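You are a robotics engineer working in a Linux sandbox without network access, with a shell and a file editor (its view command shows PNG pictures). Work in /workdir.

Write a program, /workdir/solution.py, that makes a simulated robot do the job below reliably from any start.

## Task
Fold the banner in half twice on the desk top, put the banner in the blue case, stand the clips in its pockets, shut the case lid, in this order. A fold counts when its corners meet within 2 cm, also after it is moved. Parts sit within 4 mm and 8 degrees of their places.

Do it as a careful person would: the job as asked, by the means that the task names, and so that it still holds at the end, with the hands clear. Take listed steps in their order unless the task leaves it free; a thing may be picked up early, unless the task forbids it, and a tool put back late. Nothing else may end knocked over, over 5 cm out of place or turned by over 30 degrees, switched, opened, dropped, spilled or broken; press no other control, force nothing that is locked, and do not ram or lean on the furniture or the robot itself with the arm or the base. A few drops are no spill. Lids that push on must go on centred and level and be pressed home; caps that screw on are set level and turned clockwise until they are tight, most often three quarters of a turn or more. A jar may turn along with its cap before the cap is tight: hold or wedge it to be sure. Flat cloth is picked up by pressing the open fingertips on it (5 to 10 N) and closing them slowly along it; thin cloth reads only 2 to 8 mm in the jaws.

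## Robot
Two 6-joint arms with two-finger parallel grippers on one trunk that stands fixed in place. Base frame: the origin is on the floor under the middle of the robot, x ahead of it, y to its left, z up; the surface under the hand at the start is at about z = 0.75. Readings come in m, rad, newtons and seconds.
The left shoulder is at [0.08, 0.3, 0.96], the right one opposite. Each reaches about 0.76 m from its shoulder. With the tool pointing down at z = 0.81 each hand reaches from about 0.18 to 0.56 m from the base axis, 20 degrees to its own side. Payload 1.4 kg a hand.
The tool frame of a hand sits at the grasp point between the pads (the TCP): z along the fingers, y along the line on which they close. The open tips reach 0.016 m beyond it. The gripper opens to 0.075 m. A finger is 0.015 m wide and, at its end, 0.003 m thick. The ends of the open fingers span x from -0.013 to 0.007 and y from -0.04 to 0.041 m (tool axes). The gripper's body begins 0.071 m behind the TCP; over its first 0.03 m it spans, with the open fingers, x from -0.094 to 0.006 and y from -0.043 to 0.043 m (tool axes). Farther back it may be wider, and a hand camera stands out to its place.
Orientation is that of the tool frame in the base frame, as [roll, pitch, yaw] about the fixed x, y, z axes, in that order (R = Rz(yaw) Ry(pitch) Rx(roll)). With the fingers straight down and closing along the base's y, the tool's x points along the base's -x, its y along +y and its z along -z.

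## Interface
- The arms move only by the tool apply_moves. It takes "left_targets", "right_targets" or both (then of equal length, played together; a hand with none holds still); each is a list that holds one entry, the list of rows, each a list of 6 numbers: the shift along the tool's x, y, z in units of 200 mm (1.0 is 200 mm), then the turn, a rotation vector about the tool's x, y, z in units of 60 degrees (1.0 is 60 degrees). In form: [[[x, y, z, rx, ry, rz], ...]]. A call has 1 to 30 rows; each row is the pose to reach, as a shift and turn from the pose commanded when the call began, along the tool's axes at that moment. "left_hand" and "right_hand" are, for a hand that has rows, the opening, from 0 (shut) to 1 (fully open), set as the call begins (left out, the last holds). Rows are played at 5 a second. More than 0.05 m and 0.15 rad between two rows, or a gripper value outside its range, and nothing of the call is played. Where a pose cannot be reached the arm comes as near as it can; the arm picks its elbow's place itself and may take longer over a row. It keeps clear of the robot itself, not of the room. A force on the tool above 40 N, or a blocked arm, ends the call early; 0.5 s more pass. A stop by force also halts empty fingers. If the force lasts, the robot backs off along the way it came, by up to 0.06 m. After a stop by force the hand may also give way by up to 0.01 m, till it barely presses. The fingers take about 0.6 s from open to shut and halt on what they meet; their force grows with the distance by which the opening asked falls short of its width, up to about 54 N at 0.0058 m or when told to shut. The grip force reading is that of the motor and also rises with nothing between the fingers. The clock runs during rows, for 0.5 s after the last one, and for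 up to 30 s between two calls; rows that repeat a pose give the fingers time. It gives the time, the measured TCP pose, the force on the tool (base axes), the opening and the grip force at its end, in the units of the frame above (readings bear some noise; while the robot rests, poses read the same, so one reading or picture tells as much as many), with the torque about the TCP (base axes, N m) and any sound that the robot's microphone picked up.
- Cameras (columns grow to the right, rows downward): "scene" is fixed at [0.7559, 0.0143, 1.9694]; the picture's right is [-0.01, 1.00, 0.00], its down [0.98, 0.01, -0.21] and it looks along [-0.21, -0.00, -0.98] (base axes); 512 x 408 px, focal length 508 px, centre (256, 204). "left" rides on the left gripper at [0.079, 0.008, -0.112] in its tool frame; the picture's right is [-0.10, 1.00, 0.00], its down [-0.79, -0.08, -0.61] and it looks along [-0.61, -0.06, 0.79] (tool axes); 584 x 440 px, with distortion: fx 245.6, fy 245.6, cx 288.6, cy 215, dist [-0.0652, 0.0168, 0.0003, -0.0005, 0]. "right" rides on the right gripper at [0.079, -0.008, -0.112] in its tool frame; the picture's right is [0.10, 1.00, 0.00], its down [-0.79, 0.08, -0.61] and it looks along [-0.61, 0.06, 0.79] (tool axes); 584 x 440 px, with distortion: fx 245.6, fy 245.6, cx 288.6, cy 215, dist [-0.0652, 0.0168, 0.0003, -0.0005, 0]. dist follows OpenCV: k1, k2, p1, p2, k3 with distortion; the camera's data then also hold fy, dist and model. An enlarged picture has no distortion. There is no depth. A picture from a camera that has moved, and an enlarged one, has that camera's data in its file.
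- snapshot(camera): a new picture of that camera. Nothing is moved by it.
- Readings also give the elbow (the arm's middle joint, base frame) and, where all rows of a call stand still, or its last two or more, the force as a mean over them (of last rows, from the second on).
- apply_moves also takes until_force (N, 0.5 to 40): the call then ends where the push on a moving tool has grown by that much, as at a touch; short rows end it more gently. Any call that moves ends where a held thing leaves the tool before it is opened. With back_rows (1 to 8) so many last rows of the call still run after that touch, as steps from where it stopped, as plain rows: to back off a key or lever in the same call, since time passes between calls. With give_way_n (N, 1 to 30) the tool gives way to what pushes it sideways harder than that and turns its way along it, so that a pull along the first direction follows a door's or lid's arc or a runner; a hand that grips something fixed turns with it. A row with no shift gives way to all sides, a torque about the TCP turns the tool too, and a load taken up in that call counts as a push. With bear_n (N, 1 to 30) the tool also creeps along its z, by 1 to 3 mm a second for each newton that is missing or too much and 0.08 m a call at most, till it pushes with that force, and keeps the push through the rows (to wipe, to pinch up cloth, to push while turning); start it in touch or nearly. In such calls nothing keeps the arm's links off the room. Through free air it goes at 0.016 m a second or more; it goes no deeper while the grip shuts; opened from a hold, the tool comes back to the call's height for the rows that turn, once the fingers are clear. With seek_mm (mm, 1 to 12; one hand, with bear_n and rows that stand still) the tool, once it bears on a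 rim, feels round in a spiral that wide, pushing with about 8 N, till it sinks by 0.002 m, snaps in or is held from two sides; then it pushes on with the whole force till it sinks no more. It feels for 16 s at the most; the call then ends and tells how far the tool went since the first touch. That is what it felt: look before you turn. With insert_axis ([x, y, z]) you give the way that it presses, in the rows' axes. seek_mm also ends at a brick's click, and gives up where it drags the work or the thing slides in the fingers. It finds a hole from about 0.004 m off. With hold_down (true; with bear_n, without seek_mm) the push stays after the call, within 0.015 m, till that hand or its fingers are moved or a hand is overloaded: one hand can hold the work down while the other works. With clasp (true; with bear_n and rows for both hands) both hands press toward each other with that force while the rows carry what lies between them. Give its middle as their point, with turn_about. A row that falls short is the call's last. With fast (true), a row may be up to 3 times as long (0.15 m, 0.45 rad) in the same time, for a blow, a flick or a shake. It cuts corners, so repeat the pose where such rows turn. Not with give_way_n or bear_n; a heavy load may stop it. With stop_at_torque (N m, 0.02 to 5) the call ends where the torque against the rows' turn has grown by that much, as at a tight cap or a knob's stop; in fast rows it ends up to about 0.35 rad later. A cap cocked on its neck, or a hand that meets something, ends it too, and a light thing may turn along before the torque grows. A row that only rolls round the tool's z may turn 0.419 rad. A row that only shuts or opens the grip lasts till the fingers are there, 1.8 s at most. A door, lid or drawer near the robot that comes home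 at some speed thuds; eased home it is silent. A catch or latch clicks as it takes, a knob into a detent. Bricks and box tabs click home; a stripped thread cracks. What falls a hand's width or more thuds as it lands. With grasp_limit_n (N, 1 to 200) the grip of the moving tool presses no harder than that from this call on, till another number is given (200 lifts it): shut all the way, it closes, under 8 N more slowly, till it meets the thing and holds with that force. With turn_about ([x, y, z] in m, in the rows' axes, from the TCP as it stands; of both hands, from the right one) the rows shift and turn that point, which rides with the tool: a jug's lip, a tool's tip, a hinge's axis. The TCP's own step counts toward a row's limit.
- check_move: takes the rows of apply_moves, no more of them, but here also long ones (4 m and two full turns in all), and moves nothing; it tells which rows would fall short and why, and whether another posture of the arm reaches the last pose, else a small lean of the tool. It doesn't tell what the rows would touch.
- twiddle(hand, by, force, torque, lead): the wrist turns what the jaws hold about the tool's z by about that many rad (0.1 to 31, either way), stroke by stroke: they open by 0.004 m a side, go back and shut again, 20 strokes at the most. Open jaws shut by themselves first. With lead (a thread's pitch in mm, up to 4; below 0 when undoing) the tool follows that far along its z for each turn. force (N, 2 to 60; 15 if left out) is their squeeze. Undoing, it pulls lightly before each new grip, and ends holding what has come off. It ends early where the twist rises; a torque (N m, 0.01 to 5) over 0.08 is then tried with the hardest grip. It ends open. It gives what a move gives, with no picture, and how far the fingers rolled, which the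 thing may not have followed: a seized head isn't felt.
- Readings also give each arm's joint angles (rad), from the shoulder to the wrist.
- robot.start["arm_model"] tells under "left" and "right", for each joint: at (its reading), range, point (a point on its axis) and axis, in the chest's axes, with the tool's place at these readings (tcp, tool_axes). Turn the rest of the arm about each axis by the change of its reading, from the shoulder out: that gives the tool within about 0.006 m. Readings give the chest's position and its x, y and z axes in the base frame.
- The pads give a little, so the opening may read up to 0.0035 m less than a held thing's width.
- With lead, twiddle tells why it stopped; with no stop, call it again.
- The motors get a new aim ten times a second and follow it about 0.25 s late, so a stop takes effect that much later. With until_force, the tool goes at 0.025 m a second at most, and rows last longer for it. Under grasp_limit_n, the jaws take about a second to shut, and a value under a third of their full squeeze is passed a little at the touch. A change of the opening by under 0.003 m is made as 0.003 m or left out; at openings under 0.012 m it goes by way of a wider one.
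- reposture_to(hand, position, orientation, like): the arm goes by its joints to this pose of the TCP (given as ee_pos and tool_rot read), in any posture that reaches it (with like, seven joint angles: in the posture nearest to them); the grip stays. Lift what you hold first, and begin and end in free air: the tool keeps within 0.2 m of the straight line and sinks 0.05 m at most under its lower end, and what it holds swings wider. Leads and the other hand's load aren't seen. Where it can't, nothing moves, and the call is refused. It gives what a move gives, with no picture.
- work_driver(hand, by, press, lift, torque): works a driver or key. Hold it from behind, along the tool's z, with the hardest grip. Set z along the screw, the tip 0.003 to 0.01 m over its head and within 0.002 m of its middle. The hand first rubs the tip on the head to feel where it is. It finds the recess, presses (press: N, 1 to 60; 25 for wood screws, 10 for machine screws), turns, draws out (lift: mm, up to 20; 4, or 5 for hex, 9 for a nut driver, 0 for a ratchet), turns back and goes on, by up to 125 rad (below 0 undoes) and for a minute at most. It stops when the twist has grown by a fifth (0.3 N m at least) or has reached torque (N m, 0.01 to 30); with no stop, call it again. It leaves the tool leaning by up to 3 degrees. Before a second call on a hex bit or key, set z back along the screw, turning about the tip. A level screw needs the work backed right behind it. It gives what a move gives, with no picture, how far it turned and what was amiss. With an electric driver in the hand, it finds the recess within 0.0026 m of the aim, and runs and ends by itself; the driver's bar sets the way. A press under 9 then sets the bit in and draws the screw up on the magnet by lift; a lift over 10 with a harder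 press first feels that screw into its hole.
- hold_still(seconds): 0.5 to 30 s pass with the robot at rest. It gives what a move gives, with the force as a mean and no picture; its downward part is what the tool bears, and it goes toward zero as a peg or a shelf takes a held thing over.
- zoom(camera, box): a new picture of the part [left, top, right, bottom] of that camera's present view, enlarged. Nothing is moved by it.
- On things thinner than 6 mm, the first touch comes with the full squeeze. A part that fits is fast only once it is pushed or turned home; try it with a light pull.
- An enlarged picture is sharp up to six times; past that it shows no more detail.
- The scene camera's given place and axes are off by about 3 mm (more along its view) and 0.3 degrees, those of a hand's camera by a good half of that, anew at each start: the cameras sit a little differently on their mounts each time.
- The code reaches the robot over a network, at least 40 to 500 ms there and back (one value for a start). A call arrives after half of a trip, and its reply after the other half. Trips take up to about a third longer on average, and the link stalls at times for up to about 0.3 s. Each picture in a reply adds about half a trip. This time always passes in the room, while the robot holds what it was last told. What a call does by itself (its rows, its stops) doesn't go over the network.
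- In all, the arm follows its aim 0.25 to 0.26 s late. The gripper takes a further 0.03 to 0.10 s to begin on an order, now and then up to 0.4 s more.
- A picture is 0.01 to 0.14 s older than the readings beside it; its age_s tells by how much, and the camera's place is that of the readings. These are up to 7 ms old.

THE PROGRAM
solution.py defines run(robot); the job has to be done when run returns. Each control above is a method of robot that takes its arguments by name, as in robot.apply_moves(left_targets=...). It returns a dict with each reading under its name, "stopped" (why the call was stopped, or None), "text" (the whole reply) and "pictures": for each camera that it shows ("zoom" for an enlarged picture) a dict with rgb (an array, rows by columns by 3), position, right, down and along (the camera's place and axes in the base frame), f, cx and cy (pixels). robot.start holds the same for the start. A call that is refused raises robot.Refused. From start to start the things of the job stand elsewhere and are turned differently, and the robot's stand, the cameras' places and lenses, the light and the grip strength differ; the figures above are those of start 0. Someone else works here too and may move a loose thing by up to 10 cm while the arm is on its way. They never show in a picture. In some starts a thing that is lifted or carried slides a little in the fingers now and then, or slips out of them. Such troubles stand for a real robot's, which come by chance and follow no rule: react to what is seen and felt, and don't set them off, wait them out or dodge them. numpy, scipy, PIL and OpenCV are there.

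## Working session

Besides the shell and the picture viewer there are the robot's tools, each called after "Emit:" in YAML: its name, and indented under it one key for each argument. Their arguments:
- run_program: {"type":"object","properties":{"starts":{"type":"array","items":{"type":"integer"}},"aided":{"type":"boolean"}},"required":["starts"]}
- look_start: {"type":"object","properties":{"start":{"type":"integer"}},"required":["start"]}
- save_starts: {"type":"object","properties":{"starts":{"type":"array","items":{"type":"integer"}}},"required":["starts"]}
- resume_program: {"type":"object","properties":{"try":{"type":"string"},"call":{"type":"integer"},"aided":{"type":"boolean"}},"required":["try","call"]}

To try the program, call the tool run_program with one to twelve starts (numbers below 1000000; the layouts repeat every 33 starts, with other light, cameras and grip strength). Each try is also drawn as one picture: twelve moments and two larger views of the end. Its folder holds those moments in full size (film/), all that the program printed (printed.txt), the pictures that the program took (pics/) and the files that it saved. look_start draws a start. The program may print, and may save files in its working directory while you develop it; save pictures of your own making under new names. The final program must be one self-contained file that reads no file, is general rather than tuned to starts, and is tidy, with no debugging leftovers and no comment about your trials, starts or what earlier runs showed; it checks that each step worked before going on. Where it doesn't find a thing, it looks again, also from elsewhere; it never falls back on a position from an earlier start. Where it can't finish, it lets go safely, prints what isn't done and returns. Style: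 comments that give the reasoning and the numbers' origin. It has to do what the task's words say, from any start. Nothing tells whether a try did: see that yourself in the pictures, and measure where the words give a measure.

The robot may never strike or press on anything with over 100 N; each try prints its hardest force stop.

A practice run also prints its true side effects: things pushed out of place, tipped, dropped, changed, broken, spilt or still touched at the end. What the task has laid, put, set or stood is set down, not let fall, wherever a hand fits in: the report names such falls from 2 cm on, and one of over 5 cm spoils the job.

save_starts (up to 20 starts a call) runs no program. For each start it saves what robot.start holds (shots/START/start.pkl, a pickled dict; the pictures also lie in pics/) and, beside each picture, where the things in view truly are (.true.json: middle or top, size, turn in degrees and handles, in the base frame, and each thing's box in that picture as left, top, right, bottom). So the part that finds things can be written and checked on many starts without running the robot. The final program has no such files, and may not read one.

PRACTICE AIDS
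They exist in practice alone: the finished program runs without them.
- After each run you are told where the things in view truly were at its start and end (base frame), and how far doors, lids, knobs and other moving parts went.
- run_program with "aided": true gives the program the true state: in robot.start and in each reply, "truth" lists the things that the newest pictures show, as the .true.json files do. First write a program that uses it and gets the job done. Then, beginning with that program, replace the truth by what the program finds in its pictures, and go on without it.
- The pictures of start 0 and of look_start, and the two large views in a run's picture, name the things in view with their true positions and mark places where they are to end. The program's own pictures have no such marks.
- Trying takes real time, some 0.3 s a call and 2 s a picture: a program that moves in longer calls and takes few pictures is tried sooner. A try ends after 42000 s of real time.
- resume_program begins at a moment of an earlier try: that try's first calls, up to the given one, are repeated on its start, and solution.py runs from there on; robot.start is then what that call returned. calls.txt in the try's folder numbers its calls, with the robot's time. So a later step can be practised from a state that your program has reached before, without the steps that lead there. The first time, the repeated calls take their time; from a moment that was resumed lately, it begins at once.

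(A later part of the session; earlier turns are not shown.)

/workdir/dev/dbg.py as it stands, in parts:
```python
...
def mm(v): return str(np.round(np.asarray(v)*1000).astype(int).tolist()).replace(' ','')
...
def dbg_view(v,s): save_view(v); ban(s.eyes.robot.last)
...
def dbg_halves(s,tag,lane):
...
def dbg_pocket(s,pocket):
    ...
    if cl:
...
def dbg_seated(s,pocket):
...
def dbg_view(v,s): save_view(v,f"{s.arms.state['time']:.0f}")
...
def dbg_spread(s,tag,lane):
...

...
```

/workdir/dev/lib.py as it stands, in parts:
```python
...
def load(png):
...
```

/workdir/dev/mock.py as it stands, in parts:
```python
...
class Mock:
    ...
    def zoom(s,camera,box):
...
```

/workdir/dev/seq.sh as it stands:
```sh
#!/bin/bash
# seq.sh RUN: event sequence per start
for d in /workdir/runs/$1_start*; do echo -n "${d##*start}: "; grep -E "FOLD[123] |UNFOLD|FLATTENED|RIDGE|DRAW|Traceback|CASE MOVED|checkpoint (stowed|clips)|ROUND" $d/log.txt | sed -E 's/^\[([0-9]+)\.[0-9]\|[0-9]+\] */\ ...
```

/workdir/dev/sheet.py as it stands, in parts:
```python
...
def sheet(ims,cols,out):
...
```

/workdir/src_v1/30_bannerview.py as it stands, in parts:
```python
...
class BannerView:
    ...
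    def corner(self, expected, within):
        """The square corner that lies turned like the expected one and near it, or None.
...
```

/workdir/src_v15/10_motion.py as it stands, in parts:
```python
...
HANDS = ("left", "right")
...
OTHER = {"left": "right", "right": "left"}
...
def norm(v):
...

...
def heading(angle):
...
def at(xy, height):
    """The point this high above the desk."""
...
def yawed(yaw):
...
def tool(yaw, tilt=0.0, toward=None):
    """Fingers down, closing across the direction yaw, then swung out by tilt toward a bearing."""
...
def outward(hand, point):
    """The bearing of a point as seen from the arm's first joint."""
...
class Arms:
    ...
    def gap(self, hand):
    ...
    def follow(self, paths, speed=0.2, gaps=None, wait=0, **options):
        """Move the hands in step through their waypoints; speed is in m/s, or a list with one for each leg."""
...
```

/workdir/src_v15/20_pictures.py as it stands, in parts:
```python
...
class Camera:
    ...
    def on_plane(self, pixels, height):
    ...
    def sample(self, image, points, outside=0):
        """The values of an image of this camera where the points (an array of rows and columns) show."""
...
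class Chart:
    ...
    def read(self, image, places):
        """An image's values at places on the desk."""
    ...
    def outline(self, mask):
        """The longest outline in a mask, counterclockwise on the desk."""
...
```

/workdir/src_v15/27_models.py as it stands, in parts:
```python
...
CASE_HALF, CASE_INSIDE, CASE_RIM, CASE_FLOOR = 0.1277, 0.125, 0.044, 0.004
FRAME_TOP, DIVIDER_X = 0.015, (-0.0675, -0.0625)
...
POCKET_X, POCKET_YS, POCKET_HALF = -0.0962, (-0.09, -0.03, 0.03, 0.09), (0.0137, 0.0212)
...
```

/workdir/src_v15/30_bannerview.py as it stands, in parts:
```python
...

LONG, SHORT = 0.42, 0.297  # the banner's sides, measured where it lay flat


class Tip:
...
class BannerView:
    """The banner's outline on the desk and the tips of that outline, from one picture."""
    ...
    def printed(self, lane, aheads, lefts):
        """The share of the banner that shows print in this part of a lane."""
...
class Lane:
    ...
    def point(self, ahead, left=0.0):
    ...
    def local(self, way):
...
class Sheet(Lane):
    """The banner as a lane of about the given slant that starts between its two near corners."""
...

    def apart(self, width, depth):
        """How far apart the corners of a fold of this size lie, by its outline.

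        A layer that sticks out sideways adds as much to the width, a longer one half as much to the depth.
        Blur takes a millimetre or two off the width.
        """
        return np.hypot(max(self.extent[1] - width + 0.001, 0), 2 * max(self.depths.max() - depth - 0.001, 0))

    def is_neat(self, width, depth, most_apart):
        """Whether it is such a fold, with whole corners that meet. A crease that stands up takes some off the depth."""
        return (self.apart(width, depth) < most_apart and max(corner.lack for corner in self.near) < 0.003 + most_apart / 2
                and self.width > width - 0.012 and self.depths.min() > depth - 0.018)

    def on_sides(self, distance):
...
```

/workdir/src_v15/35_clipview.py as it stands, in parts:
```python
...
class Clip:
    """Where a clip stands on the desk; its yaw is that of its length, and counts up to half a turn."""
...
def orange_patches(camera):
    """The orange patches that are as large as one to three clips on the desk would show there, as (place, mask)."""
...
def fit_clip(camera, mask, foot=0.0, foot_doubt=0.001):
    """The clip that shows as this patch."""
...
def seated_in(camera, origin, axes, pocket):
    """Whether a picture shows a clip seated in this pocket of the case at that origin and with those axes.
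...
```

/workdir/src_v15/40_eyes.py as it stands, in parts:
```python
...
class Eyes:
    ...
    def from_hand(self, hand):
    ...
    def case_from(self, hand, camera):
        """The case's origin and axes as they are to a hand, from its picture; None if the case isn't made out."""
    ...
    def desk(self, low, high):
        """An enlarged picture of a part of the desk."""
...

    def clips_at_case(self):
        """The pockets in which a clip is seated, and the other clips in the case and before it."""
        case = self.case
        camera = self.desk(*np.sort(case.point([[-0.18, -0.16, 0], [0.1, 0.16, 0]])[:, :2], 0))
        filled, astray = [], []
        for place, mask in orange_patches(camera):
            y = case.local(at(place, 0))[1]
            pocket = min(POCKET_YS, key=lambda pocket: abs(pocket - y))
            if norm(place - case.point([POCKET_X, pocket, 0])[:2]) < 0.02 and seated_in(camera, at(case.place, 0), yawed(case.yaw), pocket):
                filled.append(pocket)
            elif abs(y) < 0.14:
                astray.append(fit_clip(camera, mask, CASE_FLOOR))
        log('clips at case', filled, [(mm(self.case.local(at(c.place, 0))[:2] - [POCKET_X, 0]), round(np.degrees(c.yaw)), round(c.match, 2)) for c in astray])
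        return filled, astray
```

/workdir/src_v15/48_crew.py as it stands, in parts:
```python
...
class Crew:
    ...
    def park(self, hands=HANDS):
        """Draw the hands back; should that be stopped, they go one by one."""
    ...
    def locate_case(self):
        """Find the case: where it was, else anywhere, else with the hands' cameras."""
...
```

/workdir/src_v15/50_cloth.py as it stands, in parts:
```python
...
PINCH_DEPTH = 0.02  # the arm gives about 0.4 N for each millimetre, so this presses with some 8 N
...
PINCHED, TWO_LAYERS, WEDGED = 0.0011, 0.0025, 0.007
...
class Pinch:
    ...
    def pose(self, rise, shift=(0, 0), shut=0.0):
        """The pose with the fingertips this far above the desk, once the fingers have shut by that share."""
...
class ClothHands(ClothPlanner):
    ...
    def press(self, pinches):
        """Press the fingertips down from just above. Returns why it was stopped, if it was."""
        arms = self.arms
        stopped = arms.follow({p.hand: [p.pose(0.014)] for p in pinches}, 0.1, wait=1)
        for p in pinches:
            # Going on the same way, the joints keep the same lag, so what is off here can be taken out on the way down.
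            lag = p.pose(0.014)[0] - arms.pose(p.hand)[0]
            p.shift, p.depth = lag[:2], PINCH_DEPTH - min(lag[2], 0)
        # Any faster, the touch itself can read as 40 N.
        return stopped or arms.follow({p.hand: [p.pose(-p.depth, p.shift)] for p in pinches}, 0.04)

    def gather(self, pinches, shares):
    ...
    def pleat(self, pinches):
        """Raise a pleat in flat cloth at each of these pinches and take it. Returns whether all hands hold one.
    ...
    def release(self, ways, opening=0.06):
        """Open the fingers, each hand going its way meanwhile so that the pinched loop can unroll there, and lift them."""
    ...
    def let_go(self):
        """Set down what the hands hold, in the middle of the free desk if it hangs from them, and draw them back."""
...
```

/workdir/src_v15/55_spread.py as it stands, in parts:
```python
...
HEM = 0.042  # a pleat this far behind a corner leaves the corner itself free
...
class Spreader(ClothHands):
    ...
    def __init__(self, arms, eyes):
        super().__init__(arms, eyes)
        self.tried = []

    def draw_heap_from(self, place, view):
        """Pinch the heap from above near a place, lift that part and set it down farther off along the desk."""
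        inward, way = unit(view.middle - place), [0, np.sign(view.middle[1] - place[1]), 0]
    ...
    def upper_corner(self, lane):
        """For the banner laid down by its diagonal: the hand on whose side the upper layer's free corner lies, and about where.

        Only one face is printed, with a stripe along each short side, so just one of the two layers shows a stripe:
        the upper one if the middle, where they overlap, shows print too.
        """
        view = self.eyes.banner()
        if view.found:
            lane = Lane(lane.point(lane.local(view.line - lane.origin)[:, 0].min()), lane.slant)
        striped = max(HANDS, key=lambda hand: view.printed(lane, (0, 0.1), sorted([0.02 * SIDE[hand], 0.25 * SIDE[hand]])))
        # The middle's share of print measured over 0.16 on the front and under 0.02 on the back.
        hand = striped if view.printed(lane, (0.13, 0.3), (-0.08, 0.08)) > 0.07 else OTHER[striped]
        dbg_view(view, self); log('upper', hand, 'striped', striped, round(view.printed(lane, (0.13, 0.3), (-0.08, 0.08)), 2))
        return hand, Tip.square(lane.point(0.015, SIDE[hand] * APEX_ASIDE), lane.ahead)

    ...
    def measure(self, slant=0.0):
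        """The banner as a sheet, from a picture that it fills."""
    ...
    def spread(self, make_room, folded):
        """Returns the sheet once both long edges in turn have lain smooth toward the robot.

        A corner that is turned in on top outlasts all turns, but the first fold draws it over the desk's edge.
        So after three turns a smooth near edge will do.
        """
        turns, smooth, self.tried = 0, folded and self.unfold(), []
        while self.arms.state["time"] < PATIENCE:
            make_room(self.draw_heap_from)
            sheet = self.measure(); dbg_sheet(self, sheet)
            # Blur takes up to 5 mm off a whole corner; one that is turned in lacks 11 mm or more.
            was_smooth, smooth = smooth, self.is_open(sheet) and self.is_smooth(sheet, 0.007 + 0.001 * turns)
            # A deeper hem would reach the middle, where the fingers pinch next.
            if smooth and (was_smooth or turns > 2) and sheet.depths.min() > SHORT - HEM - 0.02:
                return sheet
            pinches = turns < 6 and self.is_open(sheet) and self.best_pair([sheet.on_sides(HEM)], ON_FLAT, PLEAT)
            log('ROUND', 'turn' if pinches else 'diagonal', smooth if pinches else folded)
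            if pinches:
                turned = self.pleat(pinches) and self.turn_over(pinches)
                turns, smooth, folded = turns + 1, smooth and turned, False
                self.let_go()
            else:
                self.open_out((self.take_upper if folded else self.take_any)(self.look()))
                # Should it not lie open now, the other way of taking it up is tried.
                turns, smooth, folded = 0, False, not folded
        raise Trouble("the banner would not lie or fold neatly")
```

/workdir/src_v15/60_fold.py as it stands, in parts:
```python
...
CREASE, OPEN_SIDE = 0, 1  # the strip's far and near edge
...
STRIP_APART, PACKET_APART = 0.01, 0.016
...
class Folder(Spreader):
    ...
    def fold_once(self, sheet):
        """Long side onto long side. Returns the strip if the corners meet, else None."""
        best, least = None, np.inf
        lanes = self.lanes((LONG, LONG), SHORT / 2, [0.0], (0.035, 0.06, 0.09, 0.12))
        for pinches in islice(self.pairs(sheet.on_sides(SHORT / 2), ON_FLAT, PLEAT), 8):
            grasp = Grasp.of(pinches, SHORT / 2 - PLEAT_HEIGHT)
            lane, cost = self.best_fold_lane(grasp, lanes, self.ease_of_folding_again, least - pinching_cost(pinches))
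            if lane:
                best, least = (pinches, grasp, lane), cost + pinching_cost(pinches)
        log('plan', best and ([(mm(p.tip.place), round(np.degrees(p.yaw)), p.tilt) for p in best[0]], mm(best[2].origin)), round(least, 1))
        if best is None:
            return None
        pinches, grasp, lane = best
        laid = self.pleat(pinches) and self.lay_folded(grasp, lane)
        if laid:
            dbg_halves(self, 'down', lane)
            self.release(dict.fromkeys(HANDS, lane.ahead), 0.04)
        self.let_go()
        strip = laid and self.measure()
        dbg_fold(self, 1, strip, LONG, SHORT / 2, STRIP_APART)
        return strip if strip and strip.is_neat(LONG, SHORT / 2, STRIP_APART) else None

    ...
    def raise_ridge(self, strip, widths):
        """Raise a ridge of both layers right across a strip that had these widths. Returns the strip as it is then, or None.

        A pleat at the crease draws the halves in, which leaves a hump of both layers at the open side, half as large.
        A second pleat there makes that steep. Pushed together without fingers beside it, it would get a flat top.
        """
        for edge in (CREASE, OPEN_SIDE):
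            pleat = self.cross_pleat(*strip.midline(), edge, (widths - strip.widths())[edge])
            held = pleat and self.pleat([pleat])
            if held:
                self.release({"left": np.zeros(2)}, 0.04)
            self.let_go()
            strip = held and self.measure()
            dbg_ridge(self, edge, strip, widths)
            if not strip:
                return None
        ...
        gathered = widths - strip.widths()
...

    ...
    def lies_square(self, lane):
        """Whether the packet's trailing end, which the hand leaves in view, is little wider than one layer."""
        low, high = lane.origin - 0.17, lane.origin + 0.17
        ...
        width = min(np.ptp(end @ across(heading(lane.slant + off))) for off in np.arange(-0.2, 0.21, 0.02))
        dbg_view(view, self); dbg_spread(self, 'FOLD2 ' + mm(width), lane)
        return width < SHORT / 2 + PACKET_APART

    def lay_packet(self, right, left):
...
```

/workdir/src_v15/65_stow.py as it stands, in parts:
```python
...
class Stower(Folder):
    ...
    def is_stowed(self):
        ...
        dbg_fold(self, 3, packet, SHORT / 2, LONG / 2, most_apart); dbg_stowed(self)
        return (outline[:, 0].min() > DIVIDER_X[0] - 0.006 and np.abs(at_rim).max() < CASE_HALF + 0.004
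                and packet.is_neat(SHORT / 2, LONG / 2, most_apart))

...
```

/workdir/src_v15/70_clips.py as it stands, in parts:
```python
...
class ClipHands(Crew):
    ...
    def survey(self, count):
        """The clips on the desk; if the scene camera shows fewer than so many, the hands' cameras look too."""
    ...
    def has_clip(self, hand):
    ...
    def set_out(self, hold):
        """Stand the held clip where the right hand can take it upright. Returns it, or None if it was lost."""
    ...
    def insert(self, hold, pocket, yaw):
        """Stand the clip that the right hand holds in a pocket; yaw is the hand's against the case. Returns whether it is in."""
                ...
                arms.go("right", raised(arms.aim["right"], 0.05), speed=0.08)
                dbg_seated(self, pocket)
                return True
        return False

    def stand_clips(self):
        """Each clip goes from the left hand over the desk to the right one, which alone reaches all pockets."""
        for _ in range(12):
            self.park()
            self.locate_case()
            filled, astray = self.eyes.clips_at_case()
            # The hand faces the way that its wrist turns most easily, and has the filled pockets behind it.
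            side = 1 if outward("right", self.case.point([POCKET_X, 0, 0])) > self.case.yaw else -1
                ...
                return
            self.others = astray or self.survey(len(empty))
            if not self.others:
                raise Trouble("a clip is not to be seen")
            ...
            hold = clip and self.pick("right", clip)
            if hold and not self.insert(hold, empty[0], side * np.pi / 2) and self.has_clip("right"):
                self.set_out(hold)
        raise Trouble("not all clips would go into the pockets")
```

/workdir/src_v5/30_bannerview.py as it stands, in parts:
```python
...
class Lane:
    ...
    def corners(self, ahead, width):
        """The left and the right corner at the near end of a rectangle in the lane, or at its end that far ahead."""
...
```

```bash
cd /workdir; dev/seq.sh 051; grep -E "sheet|TRUE|ROUND" runs/051_start73/log.txt | sed -E 's/\|[0-9]+\]/]/; s/ext \[[^]]*\] //' | cut -c1-150
```

```text
66: 84 D-;t-;t-;t-;378 D-;t+;570 F1 4+;700 F1 3+;flat;
68: 47 D-;t+;t-;t+;336 F1 8+;397 F1 10+;flat;530 F2 148 12;554 F3 10+;554 stowed 383;779 clips 532;
70: 90 D-;121 D+;t+;416 F1 11+;547 F2 148 12;573 F3 10+;573 stowed 387;768 clips 513;
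73: 102 D-;307 D+;603 D-;
76: 83 DRAW HEAP [545,289] 88;130 D-;t+;t-;t+;582 F1 15+;682 F1 15+;flat;730 RIDGE 1 not held;745 F1 18-;flat;792 RIDGE 1 not held;
79: 63 D-;218 D+;276 D-;t+;479 F1 8+;602 F2 150 17;626 F3 10-;653 D-;
81: 64 D-;96 D+;138 D-;t-;t+;440 F1 18+;568 F2 178 107;U-;572 D+;t-;
82: 71 D-;t+;271 F1 6+;409 F2 153 12;436 F3 12+;436 stowed 305;
86: 66 D-;t+;t-;t+;t-;461 F1 11+;526 F1 25-;flat;571 RIDGE 1 not held;585 F1 30-;flat;625 RIDGE 1 not held;638 F1 33-;flat;U+;659 D+;
88: 122 D-;t+;376 F1 7+;534 F2 150 10;562 F3 13+;562 stowed 328;799 clips 454;
90: 116 D-;t+;360 F1 38-;U+;457 F1 not laid;U-;t-;t+;602 F1 not laid;U-;t+;700 F1 not laid;U-;t+;t+;t+;
93: 72 D-;t+;t-;t+;422 F1 6+;564 F2 149 11;591 F3 5+;591 stowed 370;
[102.6] sheet [493,127] 0.22 w 80 d [226,230,233,217,228] corners [('3', 83), ('0', 95)] A 0.034
[102.6] ROUND diagonal False
[307.9] sheet [432,113] -0.06 w 309 d [184,152,145,154,160] corners [('1', 91), ('3', 92)] A 0.058
[307.9] ROUND diagonal True
[603.9] sheet [471,73] 0.7 w 380 d [210,214,164,128,90] corners [('29', 57), ('23', 61)] A 0.046
[603.9] ROUND diagonal False
```

```bash
cd /workdir; grep -vE "case from|seated|cal |clips \[|sight|^.*\] (gap|put|pick|case) " runs/051_start73/log.txt | sed -E 's/\|[0-9]+\]/]/; s/ext \[[^]]*\] //; s/ press.*gap/ gap/' | cut -c1-150 | sed -n 3,70p
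```

```text
[116.1] STOP row 1 (left hand): the held thing left the tool
[121.9] pinch l [458,164] ang 22 yaw -21 tilt 0.0 askew 90  gap 0.0029
[131.2]    single ['[3,6,28,26]']
[136.2] trailing r exp [386,-85] off [106,176] from holder 203 2.3
[146.8] STOP row 1 (right hand): the held thing left the tool
[152.2] pinch r [492,91] ang 44 yaw 82 tilt 0.6 askew 68  gap 0.0021
[163.3] taut 434
[163.3]    taut ['[3,10,45,32]', '[46,38,2,26]']
[177.2]    single ['[45,36,2,23]']
[181.2] trailing l exp [386,45] off [12,-45] from holder 305 0.9
[194.9] pinch l [397,0] ang 86 yaw 24 tilt 0.0 askew 0  gap 0.0025
[203.0] taut 366
[203.0]    taut ['[2,4,38,19]', '[38,35,2,26]']
[217.2]    single ['[2,5,38,39]']
[220.9] trailing r exp [386,-85] off [-59,83] from holder 273 1.6
[234.8] pinch r [326,-2] ang 99 yaw -32 tilt 0.0 askew 0  gap 0.0023
[242.6] taut 356
[242.6]    taut ['[2,4,37,38]', '[37,35,4,17]']
[255.8]    single ['[43,38,4,16]']
[259.9] trailing l exp [386,45] off [64,-55] from holder 301 1.5
[273.7] pinch l [450,-10] ang 93 yaw -35 tilt 0.1 askew 0  gap 0.0025
[281.9] taut 374
[281.9]    taut ['[5,15,37,38]', '[40,35,4,17]']
[281.9] lane [301,108] 0.0 cost 1.3
[290.1]    shaken [[-3,2,-4],[-1,-4,-16],[2,-35,1],[2,-33,-19]] [130,354,196,383]
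[307.9] sheet [432,113] -0.06 w 309 d [184,152,145,154,160] corners [('1', 91), ('3', 92)] A 0.058
[307.9] ROUND diagonal True
[325.7] pinch l [546,247] ang 180 yaw -90 tilt 0.0 askew 0  gap 0.0
[339.8] pinch l [546,247] ang 180 yaw -90 tilt 0.0 askew 0  gap 0.0027
[358.7] pinch l [489,-9] ang 180 yaw -90 tilt 0.3 askew 0  gap 0.0017
[368.0]    single ['[41,45,16,7]']
[371.8] trailing r exp [386,-85] off [31,17] from holder 334 0.9
[385.8] pinch r [417,-69] ang 125 yaw -1 tilt 0.0 askew 0  gap 0.0104
[399.3] pinch r [417,-69] ang 125 yaw -1 tilt 0.0 askew 0  gap 0.0021
[408.2] taut 394
[408.2]    taut ['[35,42,19,6]', '[20,4,35,35]']
[421.6]    single ['[23,4,33,43]']
[425.6] trailing l exp [386,45] off [-67,-35] from holder 321 1.1
[438.4] pinch l [319,10] ang 108 yaw 9 tilt 0.0 askew 0  gap 0.0023
[447.4] taut 387
[447.4]    taut ['[35,41,16,5]', '[21,4,35,43]']
[460.1]    single ['[39,42,14,6]']
[463.9] trailing r exp [386,-85] off [-27,78] from holder 273 1.6
[478.5] pinch r [359,-7] ang 85 yaw 134 tilt 0.0 askew 0  gap 0.0021
[485.7] taut 349
[485.7]    taut ['[34,41,15,6]', '[8,14,40,39]']
[498.2]    single ['[5,15,38,35]']
[502.2] trailing l exp [386,45] off [59,-60] from holder 295 1.1
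[516.7] pinch l [445,-15] ang 94 yaw -13 tilt 0.1 askew 0  gap 0.0017
[527.1] taut 414
[527.1]    taut ['[35,37,2,23]', '[8,14,42,33]']
[527.1] lane [301,135] 0.0 cost 0.4
[534.1]    shaken [[-4,-33,-3],[-6,-36,-13],[1,0,0],[1,-13,-23]] [108,389,264,293]
[542.7] upper left striped left 0.08
[550.7] trailing l exp [365,220] off [-11,-50] from holder 307 0.6
[561.1] STOP row 1 (left hand): the held thing left the tool
[566.4] pinch l [354,170] ang 94 yaw -94 tilt 0.0 askew 0  gap 0.0021
[576.4] taut 360
[576.4]    taut ['[31,29,22,1]', '[8,14,36,37]']
[576.4] lane [301,138] 0.0 cost 1.1
[583.2]    shaken [[1,-27,1],[-3,-25,-10],[2,-5,-23],[0,0,0]] [118,241,236,274]
[603.9] sheet [471,73] 0.7 w 380 d [210,214,164,128,90] corners [('29', 57), ('23', 61)] A 0.046
[603.9] ROUND diagonal False
[622.5] pinch l [590,322] ang 62 yaw -41 tilt 0.3 askew 0  gap 0.0019
[632.5]    single ['[35,43,22,4]']
[636.3] trailing r exp [386,-85] off [91,30] from holder 332 1.3
[650.3] pinch r [477,-55] ang 82 yaw 20 tilt 0.1 askew 0  gap 0.0021
[659.5] taut 397
```

```bash
cd /workdir; cat > dev/patch16.py <<'EOF'
def sub(f,a,b):
    s=open(f).read(); assert s.count(a)==1,(f,a,s.count(a)); open(f,'w').write(s.replace(a,b))
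# 2 tilted press
sub('src/50_cloth.py','''        stopped = arms.follow({p.hand: [p.pose(0.014)] for p in pinches}, 0.1, wait=1)
        for p in pinches:
            # Going on the same way, the joints keep the same lag, so what is off here can be taken out on the way down.
            lag = p.pose(0.014)[0] - arms.pose(p.hand)[0]
            p.shift, p.depth = lag[:2], PINCH_DEPTH - min(lag[2], 0)
        # Any faster, the touch itself can read as 40 N.
        return stopped or arms.follow({p.hand: [p.pose(-p.depth, p.shift)] for p in pinches}, 0.04)
''','''        stopped, paths = arms.follow({p.hand: [p.pose(0.014)] for p in pinches}, 0.1, wait=1), {}
        for p in pinches:
            # Going on the same way, the joints keep the same lag, so what is off here can be taken out on the way down.
            lag = p.pose(0.014)[0] - arms.pose(p.hand)[0]
            # By the joints' stiffness, fingers that slope outward give more and slide that way: the hand aims deeper and back.
            out = heading(outward(p.hand, p.tip.place))
            slope = max(0.0, tool(p.yaw, p.tilt)[:2, 2] @ out)
            depth, touch = PINCH_DEPTH * (1 + 1.3 * slope), min(lag[2], 0)
            p.shift, p.depth = lag[:2] - min(1.9 * slope, 0.7) * depth * out, depth - touch
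            paths[p.hand] = [p.pose(touch, lag[:2]), p.pose(-p.depth, p.shift)]
        # Any faster, the touch itself can read as 40 N.
        return stopped or arms.follow(paths, 0.04)
''')
# 4 top-only
sub('src/60_fold.py','''            held = pleat and self.pleat([pleat])
            if held:
                self.release({"left": np.zeros(2)}, 0.04)
            self.let_go()
            strip = held and self.measure()
''','''            held = pleat and self.pleat([pleat])
            whole = held and (edge == CREASE or self.arms.gap("left") > TWO_LAYERS)
            if held:
                self.release({"left": np.zeros(2)}, 0.04)
            self.let_go()
            strip = whole and self.measure()
''')
# 5 checks
sub('src/30_bannerview.py','''    def is_neat(self, width, depth, most_apart):
        """Whether it is such a fold, with whole corners that meet. A crease that stands up takes some off the depth."""
        return (self.apart(width, depth) < most_apart and max(corner.lack for corner in self.near) < 0.003 + most_apart / 2
                and self.width > width - 0.012 and self.depths.min() > depth - 0.018)
''','''    def is_neat(self, width, depth, most_apart, hidden=0):
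        """Whether it is such a fold, with whole corners that meet; so many of its strips may be partly hidden.

        A crease that stands up takes some off the depth.
        """
        return (self.apart(width, depth) < most_apart and max(corner.lack for corner in self.near) < 0.003 + most_apart / 2
                and self.width > width - 0.012 and np.sort(self.depths)[hidden] > depth - 0.018)
''')
sub('src/65_stow.py','''        return (outline[:, 0].min() > DIVIDER_X[0] - 0.006 and np.abs(at_rim).max() < CASE_HALF + 0.004
                and packet.is_neat(SHORT / 2, LONG / 2, most_apart))''','''        return (outline[:, 0].min() > DIVIDER_X[0] - 0.006 and np.abs(at_rim).max() < CASE_HALF + 0.004
                and packet.is_neat(SHORT / 2, LONG / 2, most_apart, hidden=1))''')
sub('src/60_fold.py','''        """Whether the packet's trailing end, which the hand leaves in view, is little wider than one layer."""''',
'''        """Whether the packet's trailing end, which the hand leaves in view, is little wider or longer than one layer."""''')
sub('src/60_fold.py','''        dbg_view(view, self); dbg_spread(self, 'FOLD2 ' + mm(width), lane)
        return width < SHORT / 2 + PACKET_APART
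''','''        dbg_view(view, self); dbg_spread(self, 'FOLD2 ' + mm(width) + ' tail ' + mm(aheads.min() - lane.origin @ lane.ahead), lane)
        # Halves that are alike end a centimetre or so ahead of the lane's start.
        return width < SHORT / 2 + PACKET_APART and aheads.min() > lane.origin @ lane.ahead - 0.008
''')
EOF
python3 dev/patch16.py
cat > dev/face.py <<'EOF'
exec(open('/workdir/dev/lib.py').read())
def log(*x): pass
import re
# faces and tails from the saved zooms
for d in sorted(glob.glob('/workdir/runs/051_*')):
    out=[]
    for f in sorted(glob.glob(d+'/pics/*zoom.png')):
        c=load(f)
        if abs(c.position[2]-1.97)>.5: continue
        h,w=c.rgb.shape[:2]
        q=c.on_plane(np.array([[0,0],[w,0],[0,h],[w,h]]),0); low,high=q.min(0),q.max(0)
        if not .42<np.ptp(q[:,1])<.68: continue
        v=BannerView(c,low,high)
        if v.area<.1: continue
        s=Sheet(v,0); out.append(f"{v.printed(s,(.08,.22),(-.1,.1)):.2f}")
    print(d[-2:],' '.join(out))
EOF
python3 dev/face.py
```

```text
66 0.00 0.00 0.19
68 
70 
73 
76 0.23
79 
81 
82 
86 
88 0.00 0.24
90 
93 0.25 0.00 0.25 0.00
```

```bash
cd /workdir; cat > dev/patch17.py <<'EOF'
def sub(f,a,b):
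    s=open(f).read(); assert s.count(a)==1,(f,a,s.count(a)); open(f,'w').write(s.replace(a,b))
# 3 face rule
sub('src/30_bannerview.py','''LONG, SHORT = 0.42, 0.297  # the banner's sides, measured where it lay flat
''','''LONG, SHORT = 0.42, 0.297  # the banner's sides, measured where it lay flat
PRINTED = 0.07  # the share of print in the banner's middle measures over 0.16 on its front and under 0.02 on its back
''')
sub('src/30_bannerview.py','''    def apart(self, width, depth):
''','''    def shows_front(self):
        return self.view.printed(self, (0.08, 0.22), (-0.1, 0.1)) > PRINTED

    def apart(self, width, depth):
''')
sub('src/55_spread.py','''        # The middle's share of print measured over 0.16 on the front and under 0.02 on the back.
        hand = striped if view.printed(lane, (0.13, 0.3), (-0.08, 0.08)) > 0.07 else OTHER[striped]
''','''        hand = striped if view.printed(lane, (0.13, 0.3), (-0.08, 0.08)) > PRINTED else OTHER[striped]
''')
sub('src/55_spread.py','''        self.tried = []

''','''        self.tried = []
        self.front_outside = None  # which way round the banner has been folded before, if it has

''')
sub('src/55_spread.py','''            # A deeper hem would reach the middle, where the fingers pinch next.
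            if smooth and (was_smooth or turns > 2) and sheet.depths.min() > SHORT - HEM - 0.02:
                return sheet
''','''            # A fold leaves its crease: with the other face up, that is a valley just where a pleat has to rise.
            right_way_up = self.front_outside in (None, sheet.shows_front()) or turns > 4
            # A deeper hem would reach the middle, where the fingers pinch next.
            if smooth and (was_smooth or turns > 2) and right_way_up and sheet.depths.min() > SHORT - HEM - 0.02:
                return sheet
''')
sub('src/60_fold.py','''            dbg_halves(self, 'down', lane)
            self.release(dict.fromkeys(HANDS, lane.ahead), 0.04)
''','''            dbg_halves(self, 'down', lane)
            self.release(dict.fromkeys(HANDS, lane.ahead), 0.04)
            self.front_outside = sheet.shows_front()
''')
sub('src/55_spread.py','''smooth if pinches else folded)''','''smooth if pinches else folded, 'front' if sheet.shows_front() else 'back')''')
# 1 pockets
sub('src/40_eyes.py','''    def clips_at_case(self):
        """The pockets in which a clip is seated, and the other clips in the case and before it."""
        case = self.case
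        camera = self.desk(*np.sort(case.point([[-0.18, -0.16, 0], [0.1, 0.16, 0]])[:, :2], 0))
        filled, astray = [], []
        for place, mask in orange_patches(camera):
            y = case.local(at(place, 0))[1]
            pocket = min(POCKET_YS, key=lambda pocket: abs(pocket - y))
            if norm(place - case.point([POCKET_X, pocket, 0])[:2]) < 0.02 and seated_in(camera, at(case.place, 0), yawed(case.yaw), pocket):
                filled.append(pocket)
            elif abs(y) < 0.14:
                astray.append(fit_clip(camera, mask, CASE_FLOOR))
''','''    def clips_at_case(self, served):
        """The pockets in which a clip is seated, and the other clips in the case and before it.

        For the pockets that have been given a clip, served tells whether the hand's camera showed it seated.
        That counts where the parked arm is in the scene camera's way.
        """
        case = self.case
        camera = self.desk(*np.sort(case.point([[-0.18, -0.16, 0], [0.1, 0.16, 0]])[:, :2], 0))
        due = {pocket: Clip(*case.point([POCKET_X, pocket, 0])[:2], case.yaw + np.pi / 2, CASE_FLOOR) for pocket in POCKET_YS}
        veiled = [pocket for pocket in served if camera.sample(camera.hidden.astype(np.uint8), due[pocket].corners()[None]).any()]
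        filled, astray = [pocket for pocket in veiled if served[pocket]], [due[pocket] for pocket in veiled if not served[pocket]]
        for place, mask in orange_patches(camera):
            pocket = min(POCKET_YS, key=lambda pocket: norm(place - due[pocket].place))
            at_pocket = norm(place - due[pocket].place) < 0.025
            if at_pocket and pocket in veiled:
                continue
            if at_pocket and seated_in(camera, at(case.place, 0), yawed(case.yaw), pocket):
                filled.append(pocket)
            elif abs(case.local(at(place, 0))[1]) < 0.14:
                astray.append(fit_clip(camera, mask, CASE_FLOOR))
''')
sub('src/40_eyes.py','''        log('clips at case', filled, ''','''        log('clips at case', filled, 'veiled', veiled, ''')
sub('src/70_clips.py','''                dbg_seated(self, pocket)
''','')
sub('src/70_clips.py','''    def stand_clips(self):
        """Each clip goes from the left hand over the desk to the right one, which alone reaches all pockets."""
        for _ in range(12):
            self.park()
            self.locate_case()
            filled, astray = self.eyes.clips_at_case()
''','''    def sees_seated(self, pocket):
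        """Whether the camera of the right hand, which is just over a pocket, shows a clip seated in it."""
        camera = self.eyes.from_hand("right")
        case = self.eyes.case_from("right", camera)
        dbg_pocket(self, pocket)
        return case is not None and seated_in(camera, *case, pocket)

    def stand_clips(self):
        """Each clip goes from the left hand over the desk to the right one, which alone reaches all pockets."""
        served = {}
        for _ in range(12):
            self.park()
            self.locate_case()
            filled, astray = self.eyes.clips_at_case(served)
''')
sub('src/70_clips.py','''            self.others = astray or self.survey(len(empty))
''','''            served.pop(empty[0], None)
            self.others = astray or self.survey(len(empty))
''')
sub('src/70_clips.py','''            if hold and not self.insert(hold, empty[0], side * np.pi / 2) and self.has_clip("right"):
                self.set_out(hold)
''','''            if hold and self.insert(hold, empty[0], side * np.pi / 2):
                served[empty[0]] = self.sees_seated(empty[0])
            elif hold and self.has_clip("right"):
                self.set_out(hold)
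''')
EOF
python3 dev/patch17.py; for f in runs/*/log.txt; do grep -h -A3 "  in \[" $f | grep "seated" ; done | sed -E 's/.*seated [-0-9.]+ //' | tr -d '[]' | awk '{a=($1<0?-$1:$1); b=($2<0?-$2:$2); m=(a>b?a:b); printf "%.1f/%d ", m, $3}'; echo; sed -n 50,109p src/20_pictures.py
```

```text
0.7/0 0.9/0 0.9/0 1.0/1 1.3/1 1.2/1 0.8/0 0.9/0 0.9/1 0.4/1 0.9/0 0.9/1 0.5/-1 1.0/1 2.2/0 1.5/0 2.5/-1 1.3/0 1.1/1 0.6/1 2.1/-1 1.3/0 0.8/0 1.3/0 1.4/0 1.0/0 0.9/0 0.9/0 0.7/0 0.7/0 1.6/1 1.1/0 0.8/0 1.1/1 1.6/-1 0.8/-1 1.0/0 0.8/0 0.4/1 0.8/0 1.5/0 0.8/1 1.0/1 1.2/0 0.9/0 0.9/0 0.8/0 1.2/0 1.0/1 0.9/-1 

def tints(rgb):
    """Logarithmic red-to-green and blue-to-green ratios, which shadows leave alone, and the brightness."""
    logs = np.log(cv2.GaussianBlur(rgb.astype(np.float32), (0, 0), 0.6) + 6)
    return logs[..., 0] - logs[..., 1], logs[..., 2] - logs[..., 1], logs.mean(-1)


def purpleness(rgb):
    """About 0.55 on the banner's ground, 0.15 on its print and near 0 on desk, robot, case and clips."""
    red, blue, _ = tints(rgb)
    return np.where(blue > -0.05, 0.55 * blue + 0.83 * red, np.minimum(0.55 * blue + 0.83 * red, 0)).astype(np.float32)


def blueness(rgb):
    """1 on the case, about a half on the banner and 0 on the desk, grey things and clips."""
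    red, blue, _ = tints(rgb)
    return np.clip((blue - red - 0.1) / 0.7, 0, 1)


def orangeness(rgb):
    """1 on the clips and 0 on the desk, whose red tints were measured as over 0.4 and under 0.19; 0 on the banner."""
    red, blue, _ = tints(rgb)
    return np.clip((red - 0.14) / 0.3, 0, 1) * np.clip((0.05 - blue) / 0.25, 0, 1)


def disc(radius):
    return cv2.getStructuringElement(cv2.MORPH_ELLIPSE, (2 * radius + 1, 2 * radius + 1))


def covered(rgb):
    """The pixels of banner and clips, and those next to them."""
    return cv2.dilate(((purpleness(rgb) > 0.3) | (orangeness(rgb) > 0.5)).astype(np.uint8), disc(3)) > 0


def fill_hull(mask, pixels):
    cv2.fillConvexPoly(mask, cv2.convexHull(np.clip(pixels, -4000, 4000).round().astype(np.int32)), 1)


def box_corners(low, high):
    return np.array(list(product(*zip(low, high))))


class Chart:
    """A level rectangle over the desk as a grid of cells: rows run along x, columns along y."""

    def __init__(self, low, high, height=0.0, cell=0.001):
        self.low, self.cell = np.array(low, float), cell
        x, y = (np.arange(low[k], high[k], cell) for k in (0, 1))
        self.points = np.stack([*np.meshgrid(x, y, indexing="ij"), np.full((len(x), len(y)), DESK_Z + height)], -1)

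    def read(self, image, places):
        """An image's values at places on the desk."""
        cells = (np.asarray(places) - self.low) / self.cell
        return ndimage.map_coordinates(image, np.moveaxis(cells, -1, 0), order=1)

    def outline(self, mask):
        """The longest outline in a mask, counterclockwise on the desk."""
        contours, _ = cv2.findContours(mask.astype(np.uint8), cv2.RETR_EXTERNAL, cv2.CHAIN_APPROX_NONE)
        line = self.low + max(contours, key=len)[:, 0, ::-1] * self.cell
        return line if cv2.contourArea(line.astype(np.float32), True) > 0 else line[::-1]
```

```bash
cd /workdir; python3 - <<'EOF'
import glob,re,numpy as np
for f in sorted(glob.glob('runs/*/log.txt')):
    L=open(f).read().splitlines(); out=[]
    for i,l in enumerate(L):
        m=re.search(r'seated (\S+) \[\s*(\S+)\s+(\S+?)\s*\] (\S+) (\S+)',l)
        if m and 'true' not in L[i-1]:
            out.append([abs(float(m[k])) for k in (2,3,4,5)])
    if out:
        o=np.array(out); print(f[5:-8],len(o),o[:,:3].max(0),o[:,3].min())
EOF
```

```text
031_start0 10 [1.6 1.1 0. ] 0.57
031_start13 3 [0.9 1.1 2. ] 0.58
031_start16 10 [1.3 1.8 2. ] 0.5
031_start6 10 [1.2 2.1 2. ] 0.65
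046_start0 15 [1.4 0.7 1. ] 0.57
046_start1 1 [1.  0.4 0. ] 0.65
046_start26 10 [1.1 1.1 2. ] 0.62
046_start5 3 [1.  0.5 2. ] 0.68
048_start42 6 [1.4 1.2 1. ] 0.75
048_start62 10 [1.8 1.5 5. ] 0.55
051_start68 19 [1.1 1.6 2. ] 0.65
051_start70 10 [1.4 1.5 5. ] 0.53
051_start82 9 [1.4 2.4 2. ] 0.61
051_start88 10 [1.6 1.8 1. ] 0.57
051_start93 6 [1.3 1.6 2. ] 0.7
```

```bash
cd /workdir; cat > dev/patch18.py <<'EOF'
def sub(f,a,b):
    s=open(f).read(); assert s.count(a)==1,(f,a,s.count(a)); open(f,'w').write(s.replace(a,b))
sub('src/40_eyes.py','''            if at_pocket and seated_in(camera, at(case.place, 0), yawed(case.yaw), pocket):''',
'''            if at_pocket and (seated_in(camera, at(case.place, 0), yawed(case.yaw), pocket) or served.get(pocket)):''')
sub('src/40_eyes.py','''        That counts where the parked arm is in the scene camera's way.''','''        That is the closer look, and the only one where the parked arm is in the scene camera's way.''')
EOF
python3 dev/patch18.py; cat dev/mock.py
```

```text
"""kinematic mock: python3 dev/mock.py START  (runs solution.py)"""
import sys,os,pickle,json,time
os.environ["OMP_NUM_THREADS"]=os.environ["OPENBLAS_NUM_THREADS"]="1"
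os.makedirs('/tmp/mock',exist_ok=True)
exec(open('/workdir/solution.py').read())
np.set_printoptions(precision=3,suppress=True,linewidth=200)
class Mock:
    class Refused(Exception): pass
    def __init__(s,n,clipsonly=False):
        s.start=pickle.load(open(f'/workdir/shots/{n}/start.pkl','rb'))
        T=json.load(open(f'/workdir/shots/{n}/pics/000_scene.true.json'))['things']; s.start['truth']=T
        l=[x for x in T if x['name']=='case lid'][0]; s.case=Case(l['pivot'][0]-.131,l['pivot'][1],0)
        s.clips=[[np.array([*x['centre'][:2],.75]),yawed(np.radians(x['yaw']))] for x in T if 'clip' in x['name']]
        s.cmd={h:(np.array(s.start[h+'_ee_pos']),Rotation.from_euler('xyz',s.start[h+'_tool_rot']).as_matrix()) for h in HANDS}
        s.q={h:joints_for(h,*s.cmd[h])[0] for h in HANDS}; s.gap={h:.075 for h in HANDS}; s.held={}; s.t=0
        s.cam={}
        for h in HANDS:
            p=s.start['pictures'][h]; o,R=s.cmd[h]; s.cam[h]=(R.T@(np.array(p['position'])-o),[R.T@np.array(p[k]) for k in('right','down','along')])
        s.o=s.case.place+[-.175,0]; s.stage=0; s.minclear=1
        s.polys=[[(.12,.47),(.18,.48),(.25,.53),(.33,.5),(.33,.38),(.2,.4),(.17,.45)],[(.12,.24),(.17,.3),(.15,.5),(.07,.5),(.06,.32)],
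                 [(.26,.2),(.26,.68),(.03,.53),(.08,.44),(.03,.36)],[(.04,.19),(.3,.22),(.3,.56),(.04,.59)],[(.04,.19),(.34,.19),(.34,.59),(.04,.59)],[(.04,.19),(.19,.19),(.19,.59),(.04,.59)],[(.04,.19),(.19,.19),(.19,.39),(.04,.39)],[(.13,-.1),(.28,-.1),(.28,.1),(.13,.1)]]
    def lp(s,P): return np.array([s.lane.point(*p) for p in P])
    def stripes(s):
        return []
    def poly(s):
        if s.stage==0: return np.array(s.polys[0])+s.o
        if s.stage==1: return pose_for(s.holder,s.q[s.holder])[0][:2]+SIDE[s.holder]*np.array([(0,-.36),(.06,-.26),(.04,-.12),(-.04,-.12),(-.06,-.26)])
        if s.stage==2: return s.lp([(.24,-.25),(.24,.25),(0,.085),(.06,0),(0,-.085)])
        if s.stage==3: return s.lp([(0,-.209),(.255,-.209),(.255,.209),(0,.209)])
        if s.stage==4: w=[.21,.2,.192,.192][min(s.gath,3)]; return s.lp([(0,-w),(.147,-w),(.147,w),(0,w)])
        if s.stage==5: return s.lp([(0,-.074),(.205,-.074),(.205,.074),(0,.074)])
        return np.array([(.131,-.1),(.281,-.1),(.281,.1),(.131,.1)])+s.o
    def state(s):
        r=dict(time=round(s.t,1),stopped=None,text='',pictures={})
        for h in HANDS:
            p,R=pose_for(h,s.q[h]); r.update({h+'_ee_pos':p.tolist(),h+'_tool_rot':Rotation.from_matrix(R).as_euler('xyz').tolist(),h+'_finger_gap':s.gap[h],h+'_force':[0,0,0],h+'_joint angles':[0]*7,h+'_elbow':arm_spheres(h,(p,R))[0][0].tolist()})
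        return r
    def reposture_to(s,hand,position,orientation,like=None):
        s.cmd[hand]=(np.array(position),Rotation.from_euler('xyz',orientation).as_matrix()); s.q[hand]=joints_for(hand,*s.cmd[hand])[0]; s.t+=1; return s.state()
    def hold_still(s,seconds): s.t+=seconds; return s.state()
    def apply_moves(s,**k):
        n=0; track={}
        for h in HANDS:
            p,R=pose_for(h,s.q[h])
            if h+'_hand' in k and k[h+'_hand']*.075>0.001 and h not in s.held: s.gap[h]=k[h+'_hand']*.075
            if h+'_hand' in k:
                assert h+'_targets' in k
                g=k[h+'_hand']*.075
                if g==0 and s.gap[h]>0.001 and h not in s.held:
                    near=[c for c in s.clips if norm(c[0]+[0,0,.025]-p)<.03]
                    if near: c=near[0]; s.held[h]=(c,R.T@(c[0]-p),R.T@c[1]); s.gap[h]=.024
                    elif p[2]<.79: s.held[h]='cloth'; s.gap[h]=.003; s.gath+=s.stage==4; s.stage+= s.stage in(0,5)
                    elif norm(p-s.case.on_lid(.27))<.02: s.held[h]='lid'; s.gap[h]=.06
                    else: s.gap[h]=0
                elif g>0:
                    s.held.pop(h,None)
                    s.gap[h]=g
            if h+'_targets' in k:
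                rows=np.array(k[h+'_targets'][0]); assert 1<=len(rows)<=30 and n in(0,len(rows)); n=len(rows); o,A=s.cmd[h]; last=(o,A)
                for r in rows:
                    pose=(o+A@r[:3]*.2,A@turn(r[3:]*np.pi/3))
                    if stride(last,pose)>(.15 if k.get('fast') else .05): raise s.Refused('row too long')
                    last=pose; q=joints_for(h,*pose)[0]; s.q[h]=np.clip(s.q[h],q-JOINT_DRAG/.8,q+JOINT_DRAG/.8); now=pose_for(h,s.q[h])
                    if s.held.get(h)=='lid': v=s.case.local(now[0])-HINGE; s.case.lid=np.arctan2(v[2],-v[0]); s.case.lid*=s.case.lid>.15
                    c=s.case.clearance(h,now,False)
                    if c<0.01 and s.held.get(h)!='lid' and s.case.lid>1: log('MOCK near lid',h,round(c,3),now[0].round(3))
                    low=arm_spheres(h,now); z=(low[0][:,2]-low[1])[[5,6,7,8,9,14,15]].min()
                    if z<.75: log('MOCK low',h,round(z,3))
                    bb=np.linalg.norm(np.maximum(np.abs(low[0]-[0,0,.45])-[.163,.44,.4],0),axis=1)-low[1]
                    if bb.min()<0.005: log('MOCK beam',h,round(bb.min(),3),bb.argmin())
                    track.setdefault(h,[]).append(now)
                s.cmd[h]=last
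                if isinstance(s.held.get(h),tuple): c,dp,dR=s.held[h]; p,R=pose_for(h,s.q[h]); c[0],c[1]=p+R@dp,R@dR; c[0][2]=max(c[0][2],.754 if norm(p[:2]-s.case.place)<.16 else .75)
        D=[between_arms({h:track[h][i] if h in track else pose_for(h,s.q[h]) for h in HANDS}) for i in range(n)]
        if min(D)<0.005: log('MOCK arms near',round(min(D),3),np.argmin(D),n)
        s.t+=.2*n+.7; return s.state()
    def render(s,pic,shape):
        pic=dict(pic,rgb=np.zeros(shape+(3,),np.uint8)); c=Camera(pic)
        px=np.stack(np.meshgrid(np.arange(shape[1]),np.arange(shape[0])),-1).reshape(-1,2); rays=c.rays(px)
        rgb=np.tile([150.,135,110],(len(px),1)); depth=np.full(len(px),np.inf)
        cs=s.case.solid()
        if s.stage>=6: k=np.flatnonzero((cs.paints==1)&(abs(cs.halves[:,1]-POCKET_HALF[1])<1e-4)); cs.middles[k,2]-=.0075
        parts=[(cs,[(150,150,160),(50,95,190)])]+[(CLIP.placed(*k),[0,(210,110,45)]) for k in s.clips]
        parts.append((Solid.of([([-.28,-.025,-.002],[-.258,.025,.002],1)],.01).placed(s.case.point(HINGE),turn([0,s.case.lid,0])),[0,(210,110,45)]))
        for so,col in parts:
            P=c.pixels(so.edges()[0]); m=((px>P.min(0)-9)&(px<P.max(0)+9)).all(1); i=np.flatnonzero(m)
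            if len(i)==0: continue
            pa,d=so.trace(c.position,rays[i]); hit=d<depth[i]
            for v in (0,1): rgb[i[hit&(pa==v)]]=col[v]
            depth[i[hit]]=d[hit]
        m=np.zeros(shape,np.uint8); P=s.poly(); P=np.vstack([np.linspace(a,b,9) for a,b in zip(P,np.roll(P,-1,0))]); cv2.fillPoly(m,[(c.pixels([at(p,.003) for p in P])*8).round().astype(np.int32)],1,shift=3)
        rgb[(m.ravel()>0)&((depth==np.inf)|(s.stage>=6))]=(85,50,140)
        for P in s.stripes():
            m=np.zeros(shape,np.uint8); P=s.lp(P); P=np.vstack([np.linspace(a,b,9) for a,b in zip(P,np.roll(P,-1,0))]); cv2.fillPoly(m,[(c.pixels([at(p,.003) for p in P])*8).round().astype(np.int32)],1,shift=3)
            rgb[(m.ravel()>0)&(depth==np.inf)]=(170,160,190)
        pic['rgb']=cv2.GaussianBlur(rgb.reshape(shape+(3,)),(0,0),.7).astype(np.uint8); return pic
    def reply(s,k,pic):
        s.t+=.2; P=s.poly()
        return dict(time=round(s.t,1),pictures={k:pic},stopped=None,text='',truth=[dict(name='banner',own_corners=[at(p,0.004).round(3).tolist() for p in (P[[0,0,3,3]] if s.stage==4 else P[[0]*4] if s.stage>=5 else P[[0,2,7,9]] if len(P)==10 else P[:4])],lies_open=0,top_z=0)]+[dict(name='clip',centre=c[0].round(4).tolist(),yaw=round(np.degrees(bearing(c[1][:,0]))),tilt=0) for c in s.clips])
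    def snapshot(s,camera):
        pic=dict(s.start['pictures'][camera])
        if camera!='scene':
            p,R=pose_for(camera,s.q[camera]); o,ax=s.cam[camera]; pic.update(position=p+R@o,right=R@ax[0],down=R@ax[1],along=R@ax[2])
        return s.reply(camera,s.render(pic,pic['rgb'].shape[:2]))
    def zoom(s,camera,box):
        if camera!='scene': return s.reply('zoom',dict(rgb=np.zeros((40,50,3),np.uint8)))
        p=dict(s.start['pictures']['scene']); k=min(512/(box[2]-box[0]),408/(box[3]-box[1]))
        p['f']*=k; p['cx']=(p['cx']-box[0])*k; p['cy']=(p['cy']-box[1])*k
        if 'fy' in p: p['fy']*=k
        return s.reply('zoom',s.render(p,(int(k*(box[3]-box[1])),int(k*(box[2]-box[0])))))
_sp=ClothHands.span; ClothHands.span=lambda s:min(_sp(s),(0.39 if M.tails<2 else 0.475) if M.stage<2 else 0.38)
_ly=Spreader.lay; _tt=Spreader.take_tail; _bl=Folder.best_lane; _rl=Folder.release
def ly(s,grasp,k):
    r=_ly(s,grasp,k)
    if r: M.lane=r; M.stage=min(M.stage+1,3); log('MOCK stage',M.stage,'lane',mm(M.lane.origin-M.o),round(M.lane.slant,2))
    return r
def tt(s,h): M.holder=h; M.tails+=1; return _tt(s,h)
def bl(s,*k): r=_bl(s,*k); M.next=r[0] or M.next; return r
def rl(s,ways,opening=0.06):
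    _rl(s,ways,opening)
    if opening==0.04 and M.folding and (len(ways)==2 or M.stage==4 and 'right' in M.held): M.lane=M.next; M.stage+=1
Spreader.lay=ly; Spreader.take_tail=tt; Folder.best_lane=bl; Folder.release=rl; _fo=Folder.fold_once; Folder.fold_once=lambda s,k:setattr(M,'folding',1) or _fo(s,k); Mock.gath=Mock.tails=Mock.passes=Mock.folding=0; Mock.holder='left'
_fl=Folder.flatten; _tk=Folder.take_ridge; Mock.fails=int(os.environ.get('FAILS',0))
def fl(s): M.gath=0; return _fl(s)
def tk(s,k):
    r=_tk(s,k); M.fails-=1; return r and M.fails<0
Folder.flatten=fl; Folder.take_ridge=tk
n=int(sys.argv[1]); os.makedirs(f'/tmp/mock/{n}',exist_ok=True); os.chdir(f'/tmp/mock/{n}'); os.system('rm -f log.txt view*')
M=Mock(n); M.lane=Lane(M.o+[.04,.44],0.0); M.stage=int(sys.argv[2]) if len(sys.argv)>2 else 0
cv2.setNumThreads(1)
if os.environ.get('CLOTH'): M.clips=[]; ClipHands.stand_clips=ClipHands.clear_lane=LidHand.shut_lid=lambda s,*k:None
run(M); sys.stdout.write(open('log.txt').read() if os.path.exists('log.txt') else '')
```

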